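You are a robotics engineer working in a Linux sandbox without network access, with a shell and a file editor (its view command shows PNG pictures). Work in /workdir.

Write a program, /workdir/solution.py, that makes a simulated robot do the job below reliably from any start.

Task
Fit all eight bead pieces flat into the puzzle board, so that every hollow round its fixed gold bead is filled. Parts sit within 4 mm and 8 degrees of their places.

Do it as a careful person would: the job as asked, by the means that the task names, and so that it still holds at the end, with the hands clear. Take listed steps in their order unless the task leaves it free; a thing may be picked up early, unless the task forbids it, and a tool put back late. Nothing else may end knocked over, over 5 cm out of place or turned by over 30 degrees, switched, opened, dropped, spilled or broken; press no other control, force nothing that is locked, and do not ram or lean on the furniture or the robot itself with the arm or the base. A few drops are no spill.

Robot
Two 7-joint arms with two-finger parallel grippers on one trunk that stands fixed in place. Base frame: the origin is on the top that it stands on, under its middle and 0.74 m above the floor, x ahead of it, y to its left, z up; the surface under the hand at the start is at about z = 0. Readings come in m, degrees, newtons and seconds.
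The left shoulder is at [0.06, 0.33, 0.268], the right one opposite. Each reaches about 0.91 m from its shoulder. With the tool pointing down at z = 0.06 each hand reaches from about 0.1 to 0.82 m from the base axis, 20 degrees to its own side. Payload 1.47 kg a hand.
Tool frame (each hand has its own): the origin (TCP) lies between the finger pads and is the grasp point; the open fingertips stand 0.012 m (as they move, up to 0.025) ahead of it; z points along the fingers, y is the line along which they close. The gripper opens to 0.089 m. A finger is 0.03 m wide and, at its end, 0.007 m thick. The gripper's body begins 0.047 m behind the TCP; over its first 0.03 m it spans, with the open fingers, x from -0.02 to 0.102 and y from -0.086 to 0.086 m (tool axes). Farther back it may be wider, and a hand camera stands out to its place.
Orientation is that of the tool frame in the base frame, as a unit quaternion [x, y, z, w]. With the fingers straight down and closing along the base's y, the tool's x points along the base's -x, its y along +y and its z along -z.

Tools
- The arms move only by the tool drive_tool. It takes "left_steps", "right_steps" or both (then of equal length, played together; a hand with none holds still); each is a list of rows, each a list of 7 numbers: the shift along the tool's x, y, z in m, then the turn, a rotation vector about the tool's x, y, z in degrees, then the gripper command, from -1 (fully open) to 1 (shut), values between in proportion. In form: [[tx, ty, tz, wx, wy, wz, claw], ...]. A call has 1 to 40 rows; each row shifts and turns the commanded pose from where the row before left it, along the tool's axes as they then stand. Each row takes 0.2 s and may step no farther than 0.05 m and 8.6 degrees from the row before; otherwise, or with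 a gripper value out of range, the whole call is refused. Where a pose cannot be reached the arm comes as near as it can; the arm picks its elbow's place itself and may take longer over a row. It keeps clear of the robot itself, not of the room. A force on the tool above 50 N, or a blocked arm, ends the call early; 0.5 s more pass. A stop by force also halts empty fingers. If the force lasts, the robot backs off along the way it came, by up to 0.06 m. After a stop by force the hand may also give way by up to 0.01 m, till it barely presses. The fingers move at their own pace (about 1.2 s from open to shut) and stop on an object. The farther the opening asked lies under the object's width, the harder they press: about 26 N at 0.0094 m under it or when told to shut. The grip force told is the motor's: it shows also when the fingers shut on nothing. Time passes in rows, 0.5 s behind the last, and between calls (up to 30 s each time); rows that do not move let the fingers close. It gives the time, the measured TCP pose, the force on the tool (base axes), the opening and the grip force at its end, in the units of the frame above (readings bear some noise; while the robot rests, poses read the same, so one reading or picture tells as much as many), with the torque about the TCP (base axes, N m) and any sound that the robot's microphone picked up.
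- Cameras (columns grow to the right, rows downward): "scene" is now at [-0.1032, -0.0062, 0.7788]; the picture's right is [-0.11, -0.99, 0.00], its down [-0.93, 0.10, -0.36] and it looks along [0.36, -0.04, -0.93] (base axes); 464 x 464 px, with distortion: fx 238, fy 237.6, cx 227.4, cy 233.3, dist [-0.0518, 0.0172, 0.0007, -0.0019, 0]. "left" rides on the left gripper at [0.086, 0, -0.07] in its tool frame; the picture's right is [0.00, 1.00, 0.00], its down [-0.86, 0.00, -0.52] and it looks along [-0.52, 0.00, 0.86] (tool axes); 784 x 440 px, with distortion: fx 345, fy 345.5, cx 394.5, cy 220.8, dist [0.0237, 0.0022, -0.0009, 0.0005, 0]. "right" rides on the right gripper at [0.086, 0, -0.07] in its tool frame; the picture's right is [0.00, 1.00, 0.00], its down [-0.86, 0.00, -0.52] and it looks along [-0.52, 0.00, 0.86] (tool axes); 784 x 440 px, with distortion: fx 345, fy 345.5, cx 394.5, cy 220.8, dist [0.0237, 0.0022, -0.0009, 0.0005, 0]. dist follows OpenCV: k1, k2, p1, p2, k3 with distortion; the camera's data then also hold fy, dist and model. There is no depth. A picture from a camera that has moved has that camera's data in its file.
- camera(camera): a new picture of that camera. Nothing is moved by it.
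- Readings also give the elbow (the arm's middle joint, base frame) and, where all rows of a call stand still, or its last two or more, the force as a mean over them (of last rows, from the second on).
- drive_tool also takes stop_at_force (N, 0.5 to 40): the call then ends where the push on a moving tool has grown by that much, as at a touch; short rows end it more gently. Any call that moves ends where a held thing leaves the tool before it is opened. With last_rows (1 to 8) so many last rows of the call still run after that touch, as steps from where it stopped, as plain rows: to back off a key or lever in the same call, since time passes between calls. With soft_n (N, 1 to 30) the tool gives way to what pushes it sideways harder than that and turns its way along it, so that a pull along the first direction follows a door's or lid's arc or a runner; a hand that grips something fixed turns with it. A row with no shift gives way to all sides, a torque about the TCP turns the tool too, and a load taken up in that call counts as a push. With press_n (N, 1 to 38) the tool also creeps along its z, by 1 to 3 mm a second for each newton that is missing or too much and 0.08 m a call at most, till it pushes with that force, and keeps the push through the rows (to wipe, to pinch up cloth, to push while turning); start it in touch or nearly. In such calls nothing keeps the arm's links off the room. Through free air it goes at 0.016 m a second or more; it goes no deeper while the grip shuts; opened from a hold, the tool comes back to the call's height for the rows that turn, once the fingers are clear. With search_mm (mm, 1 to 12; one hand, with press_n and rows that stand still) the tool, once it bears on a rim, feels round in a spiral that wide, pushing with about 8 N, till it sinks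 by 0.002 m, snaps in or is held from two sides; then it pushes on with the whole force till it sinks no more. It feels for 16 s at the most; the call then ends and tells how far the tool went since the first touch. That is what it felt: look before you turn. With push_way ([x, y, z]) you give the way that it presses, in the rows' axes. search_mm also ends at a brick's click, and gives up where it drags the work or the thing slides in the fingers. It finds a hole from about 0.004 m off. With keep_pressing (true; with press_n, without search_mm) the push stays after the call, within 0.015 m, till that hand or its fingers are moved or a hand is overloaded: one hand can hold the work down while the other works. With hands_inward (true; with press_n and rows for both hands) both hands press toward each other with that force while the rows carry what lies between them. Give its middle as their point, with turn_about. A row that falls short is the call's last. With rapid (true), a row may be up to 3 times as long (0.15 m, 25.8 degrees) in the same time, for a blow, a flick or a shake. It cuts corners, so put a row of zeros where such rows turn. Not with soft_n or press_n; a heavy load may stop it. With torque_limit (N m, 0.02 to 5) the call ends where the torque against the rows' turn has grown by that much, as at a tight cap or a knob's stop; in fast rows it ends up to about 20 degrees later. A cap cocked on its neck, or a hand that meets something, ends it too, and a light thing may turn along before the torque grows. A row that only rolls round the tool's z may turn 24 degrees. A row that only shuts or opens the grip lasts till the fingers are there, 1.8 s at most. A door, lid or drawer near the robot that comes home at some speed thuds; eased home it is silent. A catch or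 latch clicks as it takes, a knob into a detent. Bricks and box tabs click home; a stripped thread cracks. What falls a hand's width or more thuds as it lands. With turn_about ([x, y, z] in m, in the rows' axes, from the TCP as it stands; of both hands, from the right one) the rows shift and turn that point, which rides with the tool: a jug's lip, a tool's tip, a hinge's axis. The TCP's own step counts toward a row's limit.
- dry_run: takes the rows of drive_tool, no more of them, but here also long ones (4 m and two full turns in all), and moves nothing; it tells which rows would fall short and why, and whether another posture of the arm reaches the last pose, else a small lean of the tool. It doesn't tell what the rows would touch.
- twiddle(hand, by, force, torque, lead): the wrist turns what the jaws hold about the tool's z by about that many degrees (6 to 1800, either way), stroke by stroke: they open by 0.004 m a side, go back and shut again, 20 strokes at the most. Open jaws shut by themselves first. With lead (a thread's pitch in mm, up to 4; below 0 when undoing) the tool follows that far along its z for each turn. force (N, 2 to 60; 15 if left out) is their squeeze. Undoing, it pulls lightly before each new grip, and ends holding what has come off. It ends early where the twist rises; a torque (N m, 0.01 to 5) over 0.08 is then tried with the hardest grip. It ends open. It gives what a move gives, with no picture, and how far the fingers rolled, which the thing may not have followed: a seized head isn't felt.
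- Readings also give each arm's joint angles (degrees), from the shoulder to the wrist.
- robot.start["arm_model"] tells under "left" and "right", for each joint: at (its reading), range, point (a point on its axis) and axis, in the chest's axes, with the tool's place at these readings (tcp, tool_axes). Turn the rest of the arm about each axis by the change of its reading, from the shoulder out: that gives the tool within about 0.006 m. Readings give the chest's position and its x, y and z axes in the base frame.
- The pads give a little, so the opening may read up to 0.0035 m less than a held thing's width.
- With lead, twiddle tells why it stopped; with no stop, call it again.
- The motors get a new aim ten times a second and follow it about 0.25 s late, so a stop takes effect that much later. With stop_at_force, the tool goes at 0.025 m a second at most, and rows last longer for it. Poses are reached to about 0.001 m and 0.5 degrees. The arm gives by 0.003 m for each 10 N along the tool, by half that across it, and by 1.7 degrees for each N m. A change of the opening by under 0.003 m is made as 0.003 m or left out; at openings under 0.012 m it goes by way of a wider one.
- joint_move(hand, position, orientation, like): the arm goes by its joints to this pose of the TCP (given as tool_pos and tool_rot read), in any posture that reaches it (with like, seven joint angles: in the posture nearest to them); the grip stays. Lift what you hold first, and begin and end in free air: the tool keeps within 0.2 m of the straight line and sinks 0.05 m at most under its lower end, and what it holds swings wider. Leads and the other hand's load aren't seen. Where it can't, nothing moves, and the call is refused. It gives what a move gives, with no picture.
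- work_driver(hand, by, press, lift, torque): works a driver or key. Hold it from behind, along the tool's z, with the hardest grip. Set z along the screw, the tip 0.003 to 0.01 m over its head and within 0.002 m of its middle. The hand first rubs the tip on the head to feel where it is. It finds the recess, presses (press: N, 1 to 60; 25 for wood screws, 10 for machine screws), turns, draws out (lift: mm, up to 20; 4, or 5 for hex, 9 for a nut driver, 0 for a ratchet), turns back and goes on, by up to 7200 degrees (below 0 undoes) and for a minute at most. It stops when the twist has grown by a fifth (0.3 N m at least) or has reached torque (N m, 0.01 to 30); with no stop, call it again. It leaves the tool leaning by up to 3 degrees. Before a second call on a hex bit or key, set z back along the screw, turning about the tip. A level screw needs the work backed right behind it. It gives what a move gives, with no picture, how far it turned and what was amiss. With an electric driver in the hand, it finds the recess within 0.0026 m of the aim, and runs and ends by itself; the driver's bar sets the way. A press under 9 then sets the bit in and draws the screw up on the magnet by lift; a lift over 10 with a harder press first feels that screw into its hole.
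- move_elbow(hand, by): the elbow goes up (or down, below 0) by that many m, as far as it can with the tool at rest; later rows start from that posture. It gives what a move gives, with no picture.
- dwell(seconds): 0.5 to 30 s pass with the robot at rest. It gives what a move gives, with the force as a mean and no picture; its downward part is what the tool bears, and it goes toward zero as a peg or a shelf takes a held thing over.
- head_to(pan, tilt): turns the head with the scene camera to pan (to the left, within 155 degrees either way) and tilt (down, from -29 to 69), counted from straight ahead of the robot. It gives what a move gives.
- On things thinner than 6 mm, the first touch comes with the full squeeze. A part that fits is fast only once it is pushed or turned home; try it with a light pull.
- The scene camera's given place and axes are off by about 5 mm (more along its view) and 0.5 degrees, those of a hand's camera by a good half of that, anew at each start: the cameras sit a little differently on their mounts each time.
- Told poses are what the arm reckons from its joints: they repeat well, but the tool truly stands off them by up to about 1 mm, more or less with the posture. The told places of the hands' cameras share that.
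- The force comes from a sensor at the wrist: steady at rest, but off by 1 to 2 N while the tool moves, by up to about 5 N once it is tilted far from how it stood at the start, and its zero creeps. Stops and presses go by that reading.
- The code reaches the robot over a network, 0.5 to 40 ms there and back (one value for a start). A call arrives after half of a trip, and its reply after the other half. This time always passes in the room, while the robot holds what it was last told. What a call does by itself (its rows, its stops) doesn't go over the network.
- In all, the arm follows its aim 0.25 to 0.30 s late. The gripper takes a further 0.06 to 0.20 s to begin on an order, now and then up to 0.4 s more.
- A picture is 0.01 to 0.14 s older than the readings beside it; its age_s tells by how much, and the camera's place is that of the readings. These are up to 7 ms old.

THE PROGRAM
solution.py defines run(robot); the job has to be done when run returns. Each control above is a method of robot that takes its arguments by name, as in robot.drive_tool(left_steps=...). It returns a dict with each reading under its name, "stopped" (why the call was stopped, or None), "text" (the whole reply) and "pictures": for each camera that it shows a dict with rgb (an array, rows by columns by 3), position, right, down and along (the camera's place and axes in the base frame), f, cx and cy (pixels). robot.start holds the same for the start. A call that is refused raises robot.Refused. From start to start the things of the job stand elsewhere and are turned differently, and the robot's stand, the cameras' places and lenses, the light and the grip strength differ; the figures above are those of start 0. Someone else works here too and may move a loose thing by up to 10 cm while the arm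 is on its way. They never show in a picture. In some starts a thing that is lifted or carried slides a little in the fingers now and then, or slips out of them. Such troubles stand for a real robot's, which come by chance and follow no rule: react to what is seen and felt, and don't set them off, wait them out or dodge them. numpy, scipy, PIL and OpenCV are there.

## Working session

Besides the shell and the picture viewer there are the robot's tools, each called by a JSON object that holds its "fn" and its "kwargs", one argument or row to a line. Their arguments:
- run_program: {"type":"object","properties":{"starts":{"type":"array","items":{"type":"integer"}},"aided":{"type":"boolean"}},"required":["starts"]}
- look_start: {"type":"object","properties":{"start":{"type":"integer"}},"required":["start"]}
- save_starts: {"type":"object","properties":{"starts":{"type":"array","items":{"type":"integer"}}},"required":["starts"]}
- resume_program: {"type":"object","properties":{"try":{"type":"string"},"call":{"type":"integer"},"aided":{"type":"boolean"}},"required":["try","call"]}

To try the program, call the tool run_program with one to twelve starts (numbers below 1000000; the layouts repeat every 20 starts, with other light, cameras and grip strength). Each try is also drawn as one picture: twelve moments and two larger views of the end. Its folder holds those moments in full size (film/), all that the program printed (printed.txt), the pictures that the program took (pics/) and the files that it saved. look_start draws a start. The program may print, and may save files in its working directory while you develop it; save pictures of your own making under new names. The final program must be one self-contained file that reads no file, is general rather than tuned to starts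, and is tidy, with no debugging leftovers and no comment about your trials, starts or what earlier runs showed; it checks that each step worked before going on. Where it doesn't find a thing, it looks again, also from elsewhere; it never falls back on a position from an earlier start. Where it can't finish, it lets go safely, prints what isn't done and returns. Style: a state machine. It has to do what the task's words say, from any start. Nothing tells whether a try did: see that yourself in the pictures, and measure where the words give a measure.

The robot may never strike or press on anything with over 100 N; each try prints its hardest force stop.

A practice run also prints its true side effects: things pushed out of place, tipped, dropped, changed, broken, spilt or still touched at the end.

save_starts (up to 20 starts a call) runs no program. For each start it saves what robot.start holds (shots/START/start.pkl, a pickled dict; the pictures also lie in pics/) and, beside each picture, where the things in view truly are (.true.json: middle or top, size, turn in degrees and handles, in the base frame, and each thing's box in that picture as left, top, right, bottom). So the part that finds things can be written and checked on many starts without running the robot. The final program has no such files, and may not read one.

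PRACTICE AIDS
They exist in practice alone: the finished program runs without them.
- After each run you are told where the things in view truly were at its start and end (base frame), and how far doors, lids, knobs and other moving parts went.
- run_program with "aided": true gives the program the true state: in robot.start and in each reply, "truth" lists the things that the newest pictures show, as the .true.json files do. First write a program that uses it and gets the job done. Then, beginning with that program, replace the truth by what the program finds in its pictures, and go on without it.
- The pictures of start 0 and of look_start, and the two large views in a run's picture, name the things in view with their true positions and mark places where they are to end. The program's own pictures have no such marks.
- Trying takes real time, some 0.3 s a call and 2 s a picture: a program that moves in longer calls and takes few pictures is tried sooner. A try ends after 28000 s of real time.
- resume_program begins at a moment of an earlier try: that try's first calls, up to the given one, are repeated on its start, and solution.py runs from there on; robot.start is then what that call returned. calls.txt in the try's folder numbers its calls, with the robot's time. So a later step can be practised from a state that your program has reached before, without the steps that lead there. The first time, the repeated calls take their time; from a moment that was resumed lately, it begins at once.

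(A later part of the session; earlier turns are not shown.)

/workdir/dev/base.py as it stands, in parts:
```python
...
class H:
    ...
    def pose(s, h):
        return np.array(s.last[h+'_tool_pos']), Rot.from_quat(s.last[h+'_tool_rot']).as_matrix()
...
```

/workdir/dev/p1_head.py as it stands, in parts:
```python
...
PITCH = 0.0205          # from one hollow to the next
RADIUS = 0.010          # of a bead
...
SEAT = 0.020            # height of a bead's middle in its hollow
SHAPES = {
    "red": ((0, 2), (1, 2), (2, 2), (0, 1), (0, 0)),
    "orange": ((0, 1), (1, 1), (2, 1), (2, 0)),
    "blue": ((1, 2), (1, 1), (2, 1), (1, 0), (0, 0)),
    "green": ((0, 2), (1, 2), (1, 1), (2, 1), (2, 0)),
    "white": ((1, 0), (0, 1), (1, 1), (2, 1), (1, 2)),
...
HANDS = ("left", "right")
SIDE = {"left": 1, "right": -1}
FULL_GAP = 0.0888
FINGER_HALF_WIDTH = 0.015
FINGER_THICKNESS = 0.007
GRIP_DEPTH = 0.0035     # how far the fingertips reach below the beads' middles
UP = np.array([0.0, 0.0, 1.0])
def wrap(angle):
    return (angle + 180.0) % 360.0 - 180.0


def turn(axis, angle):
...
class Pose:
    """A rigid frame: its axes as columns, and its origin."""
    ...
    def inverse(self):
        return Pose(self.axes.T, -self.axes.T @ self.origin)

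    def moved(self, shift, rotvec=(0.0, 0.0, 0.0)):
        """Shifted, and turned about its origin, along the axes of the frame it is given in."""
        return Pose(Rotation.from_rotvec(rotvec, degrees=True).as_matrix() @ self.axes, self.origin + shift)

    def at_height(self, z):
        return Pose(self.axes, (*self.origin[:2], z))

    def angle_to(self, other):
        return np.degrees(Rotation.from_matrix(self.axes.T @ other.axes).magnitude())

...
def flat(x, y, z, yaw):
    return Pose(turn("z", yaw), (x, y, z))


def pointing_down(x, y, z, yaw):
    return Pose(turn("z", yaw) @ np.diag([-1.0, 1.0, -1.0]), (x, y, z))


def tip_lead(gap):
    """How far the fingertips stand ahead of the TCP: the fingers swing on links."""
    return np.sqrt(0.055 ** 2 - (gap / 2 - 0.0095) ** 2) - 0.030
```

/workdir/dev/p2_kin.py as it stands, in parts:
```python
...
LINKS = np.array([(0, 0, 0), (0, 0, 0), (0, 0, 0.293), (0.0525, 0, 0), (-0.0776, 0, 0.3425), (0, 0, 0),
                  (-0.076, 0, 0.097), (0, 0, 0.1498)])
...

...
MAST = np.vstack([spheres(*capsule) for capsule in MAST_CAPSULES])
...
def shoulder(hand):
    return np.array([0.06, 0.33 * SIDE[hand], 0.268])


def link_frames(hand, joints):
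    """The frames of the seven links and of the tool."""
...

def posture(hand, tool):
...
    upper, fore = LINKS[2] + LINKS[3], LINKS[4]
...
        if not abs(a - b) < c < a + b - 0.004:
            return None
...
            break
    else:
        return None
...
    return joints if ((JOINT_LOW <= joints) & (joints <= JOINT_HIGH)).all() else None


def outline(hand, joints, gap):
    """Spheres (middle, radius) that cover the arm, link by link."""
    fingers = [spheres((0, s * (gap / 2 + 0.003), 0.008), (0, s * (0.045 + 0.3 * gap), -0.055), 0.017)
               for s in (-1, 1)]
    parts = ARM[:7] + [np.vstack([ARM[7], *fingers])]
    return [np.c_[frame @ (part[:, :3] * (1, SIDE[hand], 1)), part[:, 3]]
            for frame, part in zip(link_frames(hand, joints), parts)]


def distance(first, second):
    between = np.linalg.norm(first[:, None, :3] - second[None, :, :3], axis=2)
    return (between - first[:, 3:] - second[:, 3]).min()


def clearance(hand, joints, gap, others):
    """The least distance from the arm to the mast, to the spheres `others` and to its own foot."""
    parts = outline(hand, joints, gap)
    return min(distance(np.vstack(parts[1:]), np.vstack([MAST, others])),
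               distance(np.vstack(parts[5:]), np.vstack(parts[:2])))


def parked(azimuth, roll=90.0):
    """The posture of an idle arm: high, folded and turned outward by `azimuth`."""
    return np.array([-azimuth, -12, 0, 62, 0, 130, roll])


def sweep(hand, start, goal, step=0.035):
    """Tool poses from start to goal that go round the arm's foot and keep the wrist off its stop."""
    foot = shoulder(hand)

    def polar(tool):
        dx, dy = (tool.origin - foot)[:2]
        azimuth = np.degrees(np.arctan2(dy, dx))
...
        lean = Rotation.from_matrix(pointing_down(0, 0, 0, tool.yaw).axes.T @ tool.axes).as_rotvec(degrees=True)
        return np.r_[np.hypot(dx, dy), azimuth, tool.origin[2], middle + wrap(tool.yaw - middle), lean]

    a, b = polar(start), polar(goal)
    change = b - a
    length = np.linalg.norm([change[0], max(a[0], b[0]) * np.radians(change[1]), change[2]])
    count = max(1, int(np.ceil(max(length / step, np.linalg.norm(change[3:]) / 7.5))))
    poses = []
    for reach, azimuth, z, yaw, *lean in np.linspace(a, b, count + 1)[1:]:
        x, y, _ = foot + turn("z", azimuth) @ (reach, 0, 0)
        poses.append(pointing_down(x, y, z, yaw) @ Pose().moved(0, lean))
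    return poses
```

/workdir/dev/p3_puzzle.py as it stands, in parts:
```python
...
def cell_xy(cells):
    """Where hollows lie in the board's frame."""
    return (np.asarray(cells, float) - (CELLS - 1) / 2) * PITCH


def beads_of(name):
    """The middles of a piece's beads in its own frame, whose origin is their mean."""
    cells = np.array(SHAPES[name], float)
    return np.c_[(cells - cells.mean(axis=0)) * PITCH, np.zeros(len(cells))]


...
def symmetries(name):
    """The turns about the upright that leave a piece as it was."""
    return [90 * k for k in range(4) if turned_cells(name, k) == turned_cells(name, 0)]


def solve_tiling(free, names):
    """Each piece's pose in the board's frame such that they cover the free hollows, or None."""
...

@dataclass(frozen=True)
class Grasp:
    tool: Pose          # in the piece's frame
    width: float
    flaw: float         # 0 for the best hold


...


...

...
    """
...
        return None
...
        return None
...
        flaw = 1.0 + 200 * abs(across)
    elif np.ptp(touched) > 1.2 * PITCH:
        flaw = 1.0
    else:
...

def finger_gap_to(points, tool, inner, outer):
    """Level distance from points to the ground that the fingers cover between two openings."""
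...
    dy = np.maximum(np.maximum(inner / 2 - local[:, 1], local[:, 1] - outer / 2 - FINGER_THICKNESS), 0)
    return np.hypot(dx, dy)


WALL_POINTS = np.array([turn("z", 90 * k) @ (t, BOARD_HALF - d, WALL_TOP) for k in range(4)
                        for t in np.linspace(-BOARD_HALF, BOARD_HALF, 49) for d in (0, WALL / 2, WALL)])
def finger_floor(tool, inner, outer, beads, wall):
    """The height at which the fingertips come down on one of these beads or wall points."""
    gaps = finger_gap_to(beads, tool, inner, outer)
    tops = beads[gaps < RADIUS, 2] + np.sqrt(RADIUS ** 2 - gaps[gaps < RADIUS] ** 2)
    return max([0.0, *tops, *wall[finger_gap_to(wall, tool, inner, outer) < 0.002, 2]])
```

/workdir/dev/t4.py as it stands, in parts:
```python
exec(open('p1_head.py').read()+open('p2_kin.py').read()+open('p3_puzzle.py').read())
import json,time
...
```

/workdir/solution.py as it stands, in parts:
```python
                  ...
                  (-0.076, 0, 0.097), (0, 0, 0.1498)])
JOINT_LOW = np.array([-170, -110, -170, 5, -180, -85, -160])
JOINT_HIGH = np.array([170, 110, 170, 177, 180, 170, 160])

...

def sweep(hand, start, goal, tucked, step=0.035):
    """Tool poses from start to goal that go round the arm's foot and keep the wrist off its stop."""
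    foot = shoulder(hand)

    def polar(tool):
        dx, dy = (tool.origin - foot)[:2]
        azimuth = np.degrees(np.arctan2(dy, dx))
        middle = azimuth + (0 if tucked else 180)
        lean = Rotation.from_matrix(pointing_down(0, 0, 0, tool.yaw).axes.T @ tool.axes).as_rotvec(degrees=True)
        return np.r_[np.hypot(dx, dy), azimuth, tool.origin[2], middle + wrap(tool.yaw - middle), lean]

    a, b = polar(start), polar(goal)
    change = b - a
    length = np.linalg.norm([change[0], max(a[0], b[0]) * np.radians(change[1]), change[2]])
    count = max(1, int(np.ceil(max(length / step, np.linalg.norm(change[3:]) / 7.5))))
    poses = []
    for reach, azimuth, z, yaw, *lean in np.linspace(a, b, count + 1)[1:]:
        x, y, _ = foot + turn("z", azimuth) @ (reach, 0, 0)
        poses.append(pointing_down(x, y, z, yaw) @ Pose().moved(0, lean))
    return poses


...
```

```bash
cd /workdir; cat runs/008*/printed.txt | sed 's/  */ /g' | cut -c1-300
```

```text
jm left [0.3012, 0.4699, 0.5981] want [ -30 -12 0 62 0 130 -140] got [-27.1, -12.1, -2.0, 62.2, -0.6, 129.9, -139.3] [-0.4, -0.5, 0.4] 2.1 None []
jm right [0.3012, -0.4695, 0.5985] want [ -30 -12 0 62 0 130 -140] got [-27.9, -12.2, -1.6, 62.2, -0.3, 129.8, -139.6] [-0.4, 0.2, 0.5] 5.0 None []
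jm right [0.3499, -0.3294, 0.2498] want [ 0. -37. 0. 146. 0. 71. 80.] got [-1.3, -37.1, 0.9, 145.8, 0.9, 71.4, 79.1] [0.1, -0.3, 0.7] 10.0 None []
jm right [0.2997, -0.3297, 0.1999] want [ 0. -13. 0. 135. 180. -58. -100.] got [22.5, -14.0, -18.5, 135.7, 174.5, -57.7, -92.4] [0.2, -0.1, 0.1] 15.3 None []
dry: every row is in reach | model clearance 0.087
go right [0.2446, -0.4159, 0.0796] want [ -25. -6. 0. 151. 180. -35. -115.] got [14.4, -7.3, -36.6, 151.5, 173.0, -34.8, -106.5] [-0.2, -0.3, 0.5] 16.9 None []
dry: every row is in reach | model clearance 0.016
go right [0.1753, -0.3553, 0.0804] want [ -12. -24. 0. 168. 180. -36. -132.] got [18.2, -27.0, -20.3, 168.6, 165.0, -37.8, -108.3] [-0.1, -0.2, 0.2] 18.3 None []
dry: right hand would fall short: row 1 (row 1: the arm would meet the robot's body; short by 0.006 m and 0.0 degrees; no clear posture reaches the last pose from here; it does with the tool turned by [-7. | model clearance 0.014
dry: every row is in reach | model clearance 0.016
go right [0.1753, -0.3551, 0.0803] want [ -12. -24. 0. 168. 180. -36. -132.] got [18.3, -26.9, -20.5, 168.5, 165.1, -37.8, -108.3] [0.2, -0.4, 0.2] 19.1 None []
dry: every row is in reach | model clearance 0.052
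go right [0.1354, -0.1733, 0.0795] want [ 64. -12. 0. 157. 180. -34. -106.] got [75.8, -11.6, -9.7, 157.2, 176.4, -34.4, -100.5] [0.1, -0.3, 0.8] 21.2 None []
dry: right hand would fall short: row 10, 11, 12 (row 10: joint 1 at its end (1 is at the shoulder); short by 0.029 m and 5.0 degrees; another posture of the arm reaches the last pose) | model clearance 0.187
dry: every row is in reach | model clearance 0.114
go right [0.3013, -0.3008, 0.1986] want [ 7. -13. 0. 135. 180. -57. -93.] got [50.5, -15.7, -36.3, 135.2, 169.5, -58.3, -79.2] [0.3, -0.4, 0.2] 23.8 None []
jm right [0.0594, -0.6085, 0.5981] want [-90 -12 0 62 0 130 0] got [-84.7, -12.0, -3.9, 61.9, -0.7, 130.2, 1.0] [-0.1, -0.3, 0.5] 32.9 None []
jm left [0.3028, 0.4694, 0.5974] want [ -30 -12 0 62 0 130 -140] got [-27.5, -12.1, -1.5, 62.3, -0.5, 129.8, -139.5] [0.1, -0.3, -0.1] 2.7 None []
jm right [0.3019, -0.469, 0.5984] want [ -30 -12 0 62 0 130 -140] got [-31.0, -11.9, 0.9, 61.9, 0.0, 130.1, -140.1] [-0.1, -0.1, 0.2] 9.3 None []
jm left [0.2005, 0.2, 0.1504] want [ 43. -18. 0. 149. 180. -49. 93.] got [56.4, -18.8, -10.7, 149.3, 175.4, -49.2, 99.2] [0.1, -0.3, -0.3] 17.2 None []
dry: left hand would fall short: row 6, 7, 8 (row 6: the arm would meet the robot's body; short by 0.009 m and 2.0 degrees; no clear posture reaches the last pose from here) | model clearance 0.016
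dry: left hand would fall short: row 6, 7, 8 (row 6: the arm would meet the robot's body; short by 0.012 m and 2.0 degrees; no clear posture reaches the last pose from here) | model clearance 0.016
dry: left hand would fall short: row 6, 7, 8 (row 6: the arm would meet the robot's body; short by 0.009 m and 2.0 degrees; no clear posture reaches the last pose from here) | model clearance 0.016
dry: left hand would fall short: row 6, 7, 8, 9 (row 6: joint 1 at its end (1 is at the shoulder); short by 0.008 m and 0.0 degrees; another posture of the arm reaches the last pose) | model clearance 0.105
jm left [0.1999, 0.0001, 0.1501] want [ 67. -15. 0. 146. 0. 49. 67.] got [62.1, -15.3, 4.9, 146.5, 1.5, 48.8, 65.9] [-0.4, -0.1, 0.0] 21.6 None []
dry: every row is in reach | model clearance 0.019
go left [0.115, -0.0125, 0.0803] want [ 81. -8. 0. 153. 0. 34. 81.] got [67.1, -7.9, 14.1, 153.2, 3.9, 34.5, 78.0] [-0.2, -0.3, -0.2] 23.0 None []
dry: every row is in reach | model clearance 0.015
go left [0.1154, -0.0111, 0.0519] want [ 81. -3. 0. 154. 0. 28. 81.] got [66.3, -2.8, 14.7, 154.3, 1.3, 28.4, 80.0] [-0.2, -0.2, -0.3] 24.0 None []
dry: every row is in reach | model clearance 0.005
go left [0.1036, -0.0121, 0.0519] want [ 83. -3. 0. 154. 0. 28. 83.] got [67.2, -2.9, 15.9, 154.5, 1.4, 28.4, 81.9] [0.0, -0.2, -0.3] 24.8 None []
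dry: every row is in reach | model clearance 0.104
go left [0.2002, -0.0006, 0.0997] want [ 67. -9. 0. 150. 0. 39. 67.] got [59.4, -8.4, 7.7, 149.5, 2.2, 39.1, 65.2] [-0.3, -0.3, -0.3] 27.0 None []
```

```bash
cd /workdir/dev; python3 - <<'EOF'
s=open('p2_kin.py').read()
a=s.index('def posture'); b=s.index('def outline')
s=s[:a]+'''def posture(hand, tool):
    """Joint angles that give this tool pose with the elbow up, or None where there are none in range."""
    along = tool.axes[:, 2]
    flange = tool @ (0, 0, -LINKS[6, 2] - LINKS[7, 2]) - shoulder(hand)
    upper, fore = LINKS[2] + LINKS[3], LINKS[4]
    a, b = np.linalg.norm(upper), np.linalg.norm(fore)
    lean_a, lean_b = np.arctan2(upper[0], upper[2]), np.arctan2(fore[0], fore[2])
    forearm, wrist = np.eye(3), None
    heading = flange * (1, 1, 0)
    for _ in range(12):
        offset = heading - (heading @ along) * along
        before, wrist = wrist, flange + LINKS[6, 0] * offset / np.linalg.norm(offset)
        c = np.linalg.norm(wrist)
        if not abs(a - b) < c < a + b - 0.004:
            return None
        azimuth = np.degrees(np.arctan2(wrist[1], wrist[0]))
        q2 = np.degrees(np.arccos(wrist[2] / c) - lean_a - np.arccos((a * a + c * c - b * b) / (2 * a * c)))
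        q4 = np.degrees(lean_a - lean_b + np.arccos((c * c - a * a - b * b) / (2 * a * b)))
        forearm = turn("z", azimuth) @ turn("y", q2 + q4)
        heading = forearm[:, 2]
        if before is not None and np.linalg.norm(wrist - before) < 2e-4:
            break
    else:
        return None
    rest = forearm.T @ tool.axes @ turn("z", 180)
    q5, q6, q7 = np.degrees([np.arctan2(rest[1, 2], rest[0, 2]), np.arccos(min(1.0, rest[2, 2])),
                             np.arctan2(rest[2, 1], -rest[2, 0])])
    joints = np.array([-SIDE[hand] * azimuth, q2, 0, q4, -SIDE[hand] * q5, q6, -SIDE[hand] * q7])
    return joints if ((JOINT_LOW <= joints) & (joints <= JOINT_HIGH)).all() else None


'''+s[b:]
s=s.replace("JOINT_LOW = np.array([-170, -110, -170, 5, -180, -85, -160])","JOINT_LOW = np.array([-150, -110, -170, 5, -80, 10, -160])").replace("JOINT_HIGH = np.array([170, 110, 170, 177, 180, 170, 160])","JOINT_HIGH = np.array([150, 110, 170, 175, 80, 170, 160])")
s=s.replace("def sweep(hand, start, goal, tucked, step=0.035):","def sweep(hand, start, goal, step=0.035):").replace("middle = azimuth + (0 if tucked else 180)","middle = azimuth + 180")
open('p2_kin.py','w').write(s)

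s=open('p3_puzzle.py').read()
a=s.index('@dataclass(frozen=True)\nclass Grasp'); b=s.index('def finger_gap_to')
s=s[:a]+'''@dataclass(frozen=True)
class Grasp:
    tool: Pose          # in the piece's frame
    width: float
    flaw: float         # 0 for the best hold


def pinch(beads, tool):
    """Where each finger stops as it closes on these beads, and which of them it meets."""
    local = tool.inverse() @ beads
    beside = np.maximum(np.abs(local[:, 0]) - FINGER_HALF_WIDTH, 0)
    beyond = np.hypot(beside, np.maximum(local[:, 2], 0))
    bulge = np.sqrt(np.maximum(RADIUS ** 2 - beyond ** 2, 0))
    reach = np.where(beyond < RADIUS, np.outer((-1, 1), local[:, 1]) + bulge, -1.0)
    return reach.max(axis=1) * (-1, 1), reach > reach.max(axis=1, keepdims=True) - 1e-4


def grasp_at(beads, across, lean):
    """Fingers that close along y about x = across, or None where that is no safe hold.

    Leaning fingers take the beads at `across` with their lower corner.
    """
    corner = np.sign(lean) * (FINGER_HALF_WIDTH - 0.006)
    tips = Pose(pointing_down(0, 0, 0, 0).axes @ turn("y", -lean), (across, 0, 0))
    tips = tips @ Pose(origin=(-corner, 0, GRIP_DEPTH))
    (low, high), (on_low, on_high) = pinch(beads, tips)
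    if not 0 < high - low < 0.07:
        return None
    first, second, touched = beads[on_low, 0], beads[on_high, 0], beads[on_low | on_high, 0]
    overlap = min(first.max(), second.max()) - max(first.min(), second.min())
    drift = max(np.abs(pinch(beads, tips.moved((off, 0, 0)))[0] - (low, high)).max() for off in (-0.0025, 0.0025))
    if overlap < -1e-4 or drift > 3e-4 or abs(touched.max() + touched.min() - 2 * across) > 1e-3:
        return None
    if np.ptp(touched) < 1e-3:
        flaw = 1.0 + 200 * abs(across)
    elif np.ptp(touched) > 1.2 * PITCH:
        flaw = 1.0
    else:
        flaw = 0.0 if overlap > 1e-3 else 0.5
    tool = tips @ Pose(origin=(0, (low + high) / 2, -tip_lead(high - low)))
    return Grasp(tool, high - low, flaw + abs(lean) / 8)


@lru_cache(maxsize=None)
def grasps_of(name):
    """The ways to pinch a piece from above that still hold when the hand is a little off."""
    grasps = []
    for yaw, lean in itertools.product(range(0, 360, 45), (0, -18, 18, -33, 33)):
        beads = beads_of(name) @ turn("z", yaw)
        for across in sorted({round((a + b) / 2, 5) for a in beads[:, 0] for b in beads[:, 0]}):
            grasp = grasp_at(beads, across, lean)
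            if grasp:
                grasps.append(Grasp(flat(0, 0, 0, yaw) @ grasp.tool, grasp.width, grasp.flaw))
    return sorted(grasps, key=lambda grasp: grasp.flaw)


def finger_gap_to(points, tool, inner, outer):
    """Level distance from points to the ground that the fingers cover between two openings."""
    local = np.abs(flat(*(tool @ (0, 0, tip_lead(inner))), tool.yaw).inverse() @ points)
    dx = np.maximum(local[:, 0] - FINGER_HALF_WIDTH - 0.02 * np.sin(np.radians(tool.tilt)), 0)
    dy = np.maximum(np.maximum(inner / 2 - local[:, 1], local[:, 1] - outer / 2 - FINGER_THICKNESS), 0)
    return np.hypot(dx, dy)


'''+s[s.index('WALL_POINTS ='):]
open('p3_puzzle.py','w').write(s)
EOF
cat > t5.py <<'EOF'
exec(open('p1_head.py').read()+open('p2_kin.py').read()+open('p3_puzzle.py').read())
import time
rng=np.random.default_rng(0); n=0; w=0
for i in range(2000):
    p=pointing_down(rng.uniform(0,0.6),rng.uniform(-.4,.4),rng.uniform(0.02,0.2),rng.uniform(-180,180))@Pose(turn('y',rng.choice([0,18,-33])))
    for h in HANDS:
        q=posture(h,p)
        if q is not None:
            n+=1; f=link_frames(h,q)[7]; w=max(w,np.linalg.norm(f.origin-p.origin),f.angle_to(p)/1e3)
print(n,w)
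t=time.time()
for n in SHAPES:
    G=grasps_of(n)
    low=[min((g.tool@(x,0,tip_lead(g.width)))[2] for x in (-.015,.015)) for g in G]
    print(n,len(G),round(min(low),4),[(round(g.tool.yaw),round(g.width*1e3),float(round(g.flaw,1)),round(g.tool.tilt)) for g in G if -1<g.tool.yaw<179 and g.flaw<3.4])
print(time.time()-t)
EOF
python3 t5.py
```

```text
2523 0.00013226782130620944
red 54 -0.0062 [(0, 20, 0.0, 0), (90, 20, 0.0, 0), (0, 61, 0.5, 0), (90, 61, 0.5, 0), (45, 34, 1.0, 0)]
orange 54 -0.0062 [(0, 20, 0.0, 0), (0, 40, 0.5, 0), (90, 61, 0.5, 0), (135, 34, 1.0, 0), (90, 61, 2.0, 0), (90, 61, 2.0, 0)]
blue 40 -0.0062 [(0, 61, 0.5, 0), (90, 40, 0.5, 0), (0, 61, 1.0, 0), (45, 34, 1.0, 0), (45, 49, 1.0, 0), (135, 63, 1.0, 0), (0, 61, 3.2, 18), (0, 61, 3.2, 18)]
green 22 -0.0052 [(0, 40, 0.5, 0), (90, 40, 0.5, 0), (135, 34, 1.0, 0), (135, 34, 1.0, 0), (135, 34, 1.0, 0)]
white 72 -0.0062 [(0, 61, 1.0, 0), (45, 49, 1.0, 0), (90, 61, 1.0, 0), (135, 49, 1.0, 0), (0, 61, 3.2, 18), (0, 61, 3.2, 18), (90, 61, 3.2, 18), (90, 61, 3.2, 18)]
purple 40 -0.0062 [(0, 40, 0.5, 0), (90, 41, 0.5, 0), (135, 34, 1.0, 0), (45, 49, 2.0, 0), (0, 40, 2.4, 0), (90, 40, 2.4, 0)]
pink 26 -0.0062 [(0, 40, 0.5, 0), (0, 40, 0.5, 0), (0, 40, 1.0, 0), (135, 34, 1.0, 0), (135, 34, 1.0, 0), (0, 40, 3.2, 18), (0, 40, 3.2, 18)]
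black 64 -0.0062 [(0, 40, 0.0, 0), (90, 40, 0.0, 0), (45, 49, 1.0, 0), (135, 49, 1.0, 0), (0, 40, 3.1, 0), (0, 40, 3.1, 0), (90, 40, 3.1, 0), (90, 40, 3.1, 0), (45, 49, 3.2, 18), (45, 49, 3.2, 18), (135, 49, 3.2, 18), (135, 49, 3.2, 18)]
0.23901915550231934
```

```bash
cd /workdir/dev; cat > p4_plan.py <<'EOF'
# ---------------------------------------------------------------- planning a move

CARRY_HEIGHT = 0.060        # of a carried piece's middle
APPROACH_HEIGHT = 0.13      # of the TCP between two moves
GRIP_PLAY = 0.018           # how much wider than the piece the fingers come down
RELEASE_PLAY = 0.006        # and how much wider they let it go
PARKINGS = (30, 70, 110, 145)
GOOD_GRASP = 1.1
TIGHT, ROOMY = 0.008, 0.05  # the least clearance of the arm, and one that is ample


def other(hand):
    return HANDS[1 - HANDS.index(hand)]


def release_drop(grasp, seat, beads):
    """How far above its seat a piece is when the fingers come to rest on the wall or on these beads."""
    floor = finger_floor(seat @ grasp.tool, grasp.width, grasp.width + RELEASE_PLAY, beads, WALL_POINTS)
    return max(0.0, floor - (SEAT - GRIP_DEPTH))


def best_order(seats, gold):
    """The order of the pieces that lets the fingers take each of them deepest into the board."""
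    beads = {name: seat @ beads_of(name) for name, seat in seats.items()}
    options = {name: [(grasp.flaw, release_drop(grasp, seat, gold[None]),
                       {n: release_drop(grasp, seat, beads[n]) for n in seats})
                      for grasp in grasps_of(name) if grasp.flaw < GOOD_GRASP] for name, seat in seats.items()}

    @lru_cache(maxsize=None)
    def finish(placed):
        ways = []
        for name in sorted(seats.keys() - placed):
            cost = min(flaw + 250 * max([drop] + [drops[n] for n in placed]) for flaw, drop, drops in options[name])
            later, order = finish(placed | {name})
            ways.append((round(cost + later, 6), (name,) + order))
        return min(ways, default=(0.0, ()))

    return list(finish(frozenset())[1])


@dataclass
class Move:
    """One hand taking one piece from `source` to `goal`, with the other arm parked."""
    hand: str
    grasp: Grasp
    source: Pose
    goal: Pose
    cost: float
    spin: float = None      # which of the piece's symmetric turns goes into the board; None for a move on the table
    parking: float = None

    @property
    def key(self):
        return self.hand, id(self.grasp), self.spin

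    def lifted(self, piece):
        return (piece @ self.grasp.tool).moved((CARRY_HEIGHT - piece.origin[2]) * UP)

    def approach(self):
        return (self.source @ self.grasp.tool).at_height(APPROACH_HEIGHT)

    def route(self):
        up, over = self.lifted(self.source), self.lifted(self.goal)
        return [self.approach(), self.source @ self.grasp.tool, up, *sweep(self.hand, up, over),
                self.goal @ self.grasp.tool, over.at_height(APPROACH_HEIGHT)]


@lru_cache(maxsize=None)
def parked_outline(hand, azimuth):
    return np.vstack(outline(hand, parked(azimuth), FULL_GAP))


def rate(move, parkings):
    """Choose the idle arm's parking for a move, and add to its cost what tight clearances are worth."""
    postures = [posture(move.hand, tool) for tool in move.route()]
    if any(joints is None for joints in postures):
        return np.inf
    gap = move.grasp.width + GRIP_PLAY
    own = min(clearance(move.hand, joints, gap, MAST) for joints in postures)
    swept = np.vstack([part for joints in postures for part in outline(move.hand, joints, gap)[3:]])
    rooms = [min(ROOMY, distance(swept, parked_outline(other(move.hand), azimuth))) for azimuth in parkings]
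    move.parking = parkings[int(np.argmax(rooms))]
    room = min(own, max(rooms))
    strain = max(0.0, max(abs(joints[6]) for joints in postures) - 135) / 50
    stretch = max(0.0, 60 - min(joints[3] for joints in postures)) / 30
    return move.cost + 60 * (ROOMY - room) + strain + stretch if room > TIGHT else np.inf


def best_move(moves, parking):
    """The cheapest feasible one of these moves, given where the arms are parked now."""
    best, least = None, np.inf
    for move in sorted(moves, key=lambda move: move.cost):
        if move.cost >= least:
            break
        first = parking[other(move.hand)] or PARKINGS[0]
        cost = rate(move, [first] + [azimuth for azimuth in PARKINGS if azimuth != first])
        if cost < least:
            best, least = move, cost
    return best


EOF
cat > p6_rig.py <<'EOF'
# ---------------------------------------------------------------- driving the robot

class Rig:
    """The robot's controls in terms of poses, with its latest readings."""

    def __init__(self, robot):
        self.robot = robot
        self.reading = robot.start
        self.opening = {hand: FULL_GAP for hand in HANDS}
        self.parking = {hand: None for hand in HANDS}

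    def tool(self, hand):
        return Pose(Rotation.from_quat(self.reading[hand + "_tool_rot"]).as_matrix(), self.reading[hand + "_tool_pos"])

    def joints(self, hand):
        return np.array(self.reading[hand + "_joint angles"])

    def gap(self, hand):
        return self.reading[hand + "_finger_gap"]

    def rows(self, hand, poses, opening):
        claw = float(np.clip(1 - 2 * opening / FULL_GAP, -1, 1))
        steps = [a.inverse() @ b for a, b in zip([self.tool(hand)] + poses, poses)]
        return [[*step.origin.tolist(), *Rotation.from_matrix(step.axes).as_rotvec(degrees=True).tolist(), claw]
                for step in steps]

    def reaches(self, hand, poses, opening):
        """Whether the robot itself holds that it can follow these poses."""
        poses = poses if len(poses) <= 40 else poses[:3] + poses[3:-3:2] + poses[-3:]
        reply = self.robot.dry_run(**{hand + "_steps": self.rows(hand, poses, opening)})
        return "fall short" not in reply["text"]

    def drive(self, hand, goal, opening=None, step=0.035, **options):
        """Move the tool to a pose; False if it was stopped on the way or fell short."""
        if opening is not None:
            self.opening[hand] = min(opening, FULL_GAP)
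        self.parking[hand] = None
        rows = self.rows(hand, sweep(hand, self.tool(hand), goal, step), self.opening[hand])
        for first in range(0, len(rows), 40):
            self.reading = self.robot.drive_tool(**{hand + "_steps": rows[first:first + 40]}, **options)
            if self.reading["stopped"]:
                return False
        return np.linalg.norm(self.tool(hand).origin - goal.origin) < 0.004 and self.tool(hand).angle_to(goal) < 2

    def grip(self, hand, opening):
        self.opening[hand] = min(opening, FULL_GAP)
        row = self.rows(hand, [self.tool(hand)], self.opening[hand])[0]
        self.reading = self.robot.drive_tool(**{hand + "_steps": [[0.0] * 6 + row[6:]]})

    def rise(self, hand, height, opening=None):
        tool = self.tool(hand)
        return tool.origin[2] > height - 0.003 or self.drive(hand, tool.at_height(height), opening)

    def room_on_way(self, hand, postures):
        """The least clearance of an arm that goes by its joints through these postures."""
        others = np.vstack(outline(other(hand), self.joints(other(hand)), FULL_GAP))
        room = ROOMY
        for start, end in zip([self.joints(hand)] + postures, postures):
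            for joints in np.linspace(start, end, 14)[1:]:
                height = link_frames(hand, joints)[7].origin[2]
                room = min(room, clearance(hand, joints, self.opening[hand], others), height - 0.06)
        return room

    def travel(self, hand, joints):
        """Take an empty hand to a posture, by way of a roomy one where the straight way is tight."""
        self.rise(hand, APPROACH_HEIGHT)
        self.parking[hand] = None
        now = self.joints(hand)
        leave, arrive = (np.array([np.clip(q[0], -60, 45), -14, 0, 128, 0, 66, q[6]]) for q in (now, joints))
        ways = [[joints], [arrive, joints], [leave, joints], [leave, arrive, joints]]
        for way in sorted(ways, key=lambda way: 0.004 * len(way) - self.room_on_way(hand, way)):
            if all(self.joint_move(hand, stop) for stop in way):
                return True
        return False

    def joint_move(self, hand, joints):
        goal = link_frames(hand, joints)[7]
        try:
            self.reading = self.robot.joint_move(
                hand=hand, position=goal.origin.tolist(), like=[float(angle) for angle in joints],
                orientation=Rotation.from_matrix(goal.axes).as_quat().tolist())
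        except self.robot.Refused:
            return False
        return not self.reading["stopped"] and np.linalg.norm(self.tool(hand).origin - goal.origin) < 0.01

    def park(self, hand, azimuth=PARKINGS[0]):
        if self.parking[hand] != azimuth:
            roll = float(np.clip(self.joints(hand)[6], -120, 120))
            if self.travel(hand, parked(azimuth, roll)):
                self.parking[hand] = azimuth
        return self.parking[hand] == azimuth

    def make_way(self, hand, azimuth):
        """Park the other arm, having first moved this one off where it could be in the way."""
        if self.parking[other(hand)] == azimuth:
            return True
        if self.parking[other(hand)] is not None and self.parking[hand] is None:
            self.park(hand)
        return self.park(other(hand), azimuth)


EOF
cat > e6.py <<'EOF'
import pickle
def run(robot):
    rig=Rig(robot); LOG=[]; names=list(SHAPES)
    def snap(cam,tag,**kw):
        r=robot.camera(camera=cam); p=r['pictures'][cam]
        LOG.append(dict(cam=cam,tag=tag,pic=p,reading={k:v for k,v in rig.reading.items() if k not in('pictures','text','truth')},truth=r['truth'],**kw)); return r['truth']
    def pose_of(n,t):
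        c=np.array(SHAPES[n],float); off=np.r_[(c.mean(0)-(c.max(0)+c.min(0))/2)*PITCH,0]
        return flat(*t['centre'],t['yaw'])@Pose(origin=off)
    for h in HANDS: rig.park(h)
    T=snap('scene','survey'); P=[t for t in T if t['name'].startswith('bead')]
    if len(P)<8: print('only',len(P)); pickle.dump(LOG,open('log.pkl','wb')); return
    B=flat(*T[0]['centre'][:2],0,T[0]['yaw']); poses={n:pose_of(n,t) for n,t in zip(names,P)}
    seats=solve_tiling({(x,y) for x in range(6) for y in range(6)}-{(2,4)},names); gold=np.r_[cell_xy((2,4)),SEAT]
    placed=[]
    def near(T,pose,n):
        c=[(np.linalg.norm(pose_of(n,t).origin-pose.origin),t) for t in T if t['name'].startswith('bead') and abs(max(t['size'])-(np.ptp(np.array(SHAPES[n]),axis=0).max()*PITCH+0.02))<0.004]
        return min(c,key=lambda x:x[0])[1]
    for n in best_order(seats,gold):
        beads=np.vstack([gold]+[seats[m]@beads_of(m) for m in placed])
        moves=[Move(h,g,poses[n],B@seats[n]@flat(0,0,0,s),g.flaw+250*release_drop(g,seats[n]@flat(0,0,0,s),beads)+(0.3 if rig.parking[h] else 0),s) for h in HANDS for g in grasps_of(n) if g.flaw<GOOD_GRASP for s in symmetries(n)]
        m=best_move(moves,rig.parking)
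        if m is None: print(n,'no move'); continue
        h=m.hand; g=m.grasp
        rig.make_way(h,m.parking); ok=rig.travel(h,posture(h,m.approach()))
        snap(h,'high',name=n)
        print(n,h,'w %.1f flaw %.1f'%(g.width*1e3,g.flaw),'travel',ok,'dry',rig.reaches(h,m.route(),g.width+GRIP_PLAY),rig.reading['time_s'])
        rig.drive(h,m.lifted(m.source),g.width+GRIP_PLAY+0.02)
        t=near(snap(h,'low',name=n),m.source,n); src=pose_of(n,t)
        if np.linalg.norm(src.origin-m.source.origin)>0.003: print('  MOVED',src.origin-m.source.origin); m.source=src; rig.drive(h,m.lifted(src))
        rig.drive(h,src@g.tool,g.width+GRIP_PLAY,step=0.015); snap(h,'down',name=n)
        rig.grip(h,0); gap=rig.gap(h); snap(h,'shut',name=n)
        ok=rig.drive(h,m.lifted(src),step=0.02); t=near(snap(h,'lifted',name=n),src.at_height(0.06),n)
        print('  gap %.4f %.4f'%(gap,rig.gap(h)),rig.reading[h+'_gripper_force'],ok,t['centre'],t['yaw'],t['tilt'],rig.reading['stopped'])
        ok=rig.drive(h,m.lifted(m.goal)); T=snap(h,'over',name=n)
        if not ok: print('  carry',rig.reading['stopped'],rig.gap(h))
        drop=release_drop(g,seats[n]@flat(0,0,0,m.spin),beads); put=m.goal@g.tool
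        rig.drive(h,put.moved((drop+0.006)*UP),step=0.012); snap(h,'near',name=n)
        rig.drive(h,put.moved(-0.003*UP),step=0.001,stop_at_force=3)
        print('  drop expected %.4f got %.4f'%(drop,rig.tool(h).origin[2]-put.origin[2]),rig.reading[h+'_wrist_force'])
        rig.grip(h,g.width+RELEASE_PLAY); rig.rise(h,0.085); rig.grip(h,FULL_GAP)
        T=snap(h,'done',name=n); t=near(T,m.goal,n); e=pose_of(n,t)
        print('  seated err',np.round((e.origin-m.goal.origin)*1e3,1),round(wrap(e.yaw-m.goal.yaw)),t['tilt'],[ (x['centre'],x['yaw']) for x in T if 'board' in x['name']])
        placed.append(n)
    for h in HANDS: rig.park(h)
    snap('scene','end'); pickle.dump(LOG,open('log.pkl','wb'))
EOF
cat p1_head.py p2_kin.py p3_puzzle.py p4_plan.py p6_rig.py e6.py > ../solution.py
```

```text
(no output)
```

{"fn": "run_program", "kwargs": {
  "starts": [8],
  "aided": true
}}

```text
start 8: the program ran to its end; ended at 194 s after 176 calls; force stops 0; side effects: none; picture: runs/009_start8/film.png
truly, at the start (base frame, m): puzzle board middle [0.467, 0.045, 0.015], turned -124.0 degrees; bead puzzle piece middle [0.188, 0.06, 0.01], turned -117.0 degrees; bead puzzle piece middle [0.269, 0.255, 0.01], turned 86.0 degrees; bead puzzle piece middle [0.294, -0.141, 0.01], turned 27.0 degrees; bead puzzle piece middle [0.415, 0.308, 0.01], turned -162.0 degrees; bead puzzle piece middle [0.289, 0.094, 0.01], turned -115.0 degrees; bead puzzle piece middle [0.204, -0.07, 0.01], turned 166.0 degrees; bead puzzle piece middle [0.288, -0.333, 0.01], turned 124.0 degrees; bead puzzle piece middle [0.202, 0.145, 0.01], turned 172.0 degrees
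truly, at the end (base frame, m): puzzle board middle [0.467, 0.046, 0.015], turned -124.0 degrees; bead puzzle piece middle [0.509, 0.054, 0.02], turned -123.0 degrees; bead puzzle piece middle [0.484, -0.003, 0.02], turned -124.0 degrees; bead puzzle piece middle [0.493, 0.065, 0.02], turned -123.0 degrees; bead puzzle piece middle [0.459, 0.014, 0.02], turned -124.0 degrees; bead puzzle piece middle [0.453, 0.042, 0.02], turned -123.0 degrees; bead puzzle piece middle [0.456, 0.102, 0.02], turned -122.0 degrees; bead puzzle piece middle [0.439, 0.077, 0.02], turned -124.0 degrees; bead puzzle piece middle [0.41, 0.034, 0.02], turned -124.0 degrees
black right w 40.5 flaw 0.0 travel True dry True 11.4
  gap 0.0404 0.0404 19.7 True [0.202, 0.145, 0.06] 172.0 1 None
  drop expected 0.0055 got 0.0045 [0.0, 0.2, 0.5]
  seated err [-1.1  0.1  0. ] 0 0 [([0.467, 0.045, 0.015], -124.0)]
blue right w 40.5 flaw 0.5 travel True dry True 31.2
  gap 0.0404 0.0404 20.1 True [0.295, -0.142, 0.06] 27.0 0 None
  drop expected 0.0000 got 0.0031 [0.2, -0.1, -0.2]
  seated err [-0.7  0.2  0. ] 1 0 [([0.467, 0.045, 0.015], -124.0)]
purple right w 40.5 flaw 0.5 travel True dry True 52.9
  gap 0.0404 0.0404 19.4 True [0.204, -0.069, 0.059] 166.0 0 None
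  drop expected 0.0055 got 0.0050 [-0.2, -0.4, 0.5]
  seated err [-0.2  0.   0. ] 3 0 [([0.467, 0.045, 0.015], -124.0)]
pink left w 40.5 flaw 0.5 travel True dry True 80.6
  gap 0.0404 0.0404 19.9 True [0.289, -0.331, 0.061] 124.0 0 None
  drop expected 0.0055 got 0.0046 [0.0, 0.0, 0.2]
  seated err [ 0.3 -0.4  0. ] 1 0 [([0.467, 0.045, 0.015], -124.0)]
red left w 61.0 flaw 0.5 travel True dry True 100.5
  gap 0.0607 0.0607 19.5 True [0.189, 0.06, 0.059] -116.0 0 None
  drop expected 0.0055 got 0.0055 [-0.4, -0.2, 0.1]
  seated err [-0.7  0.9  0. ] 1 0 [([0.467, 0.046, 0.015], -124.0)]
orange right w 34.5 flaw 1.0 travel True dry True 127.9
  gap 0.0343 0.0343 19.8 True [0.269, 0.255, 0.06] 86.0 0 None
  drop expected 0.0055 got 0.0049 [0.0, -0.2, 0.4]
  seated err [0.1 0.4 0. ] -1 0 [([0.467, 0.046, 0.015], -124.0)]
green left w 40.5 flaw 0.5 travel True dry True 155.3
  gap 0.0404 0.0404 19.5 True [0.415, 0.307, 0.06] -163.0 0 None
  drop expected 0.0055 got 0.0049 [-0.3, 0.2, 0.5]
  seated err [0.7 0.2 0. ] 0 0 [([0.467, 0.046, 0.015], -124.0)]
white left w 61.0 flaw 1.0 travel True dry True 174.9
  gap 0.0607 0.0607 19.7 True [0.29, 0.093, 0.058] -115.0 0 None
  drop expected 0.0135 got 0.0119 [0.0, 0.0, 0.4]
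  seated err [ 0.2 -0.2  0. ] 1 0 [([0.467, 0.046, 0.015], -124.0)]
```

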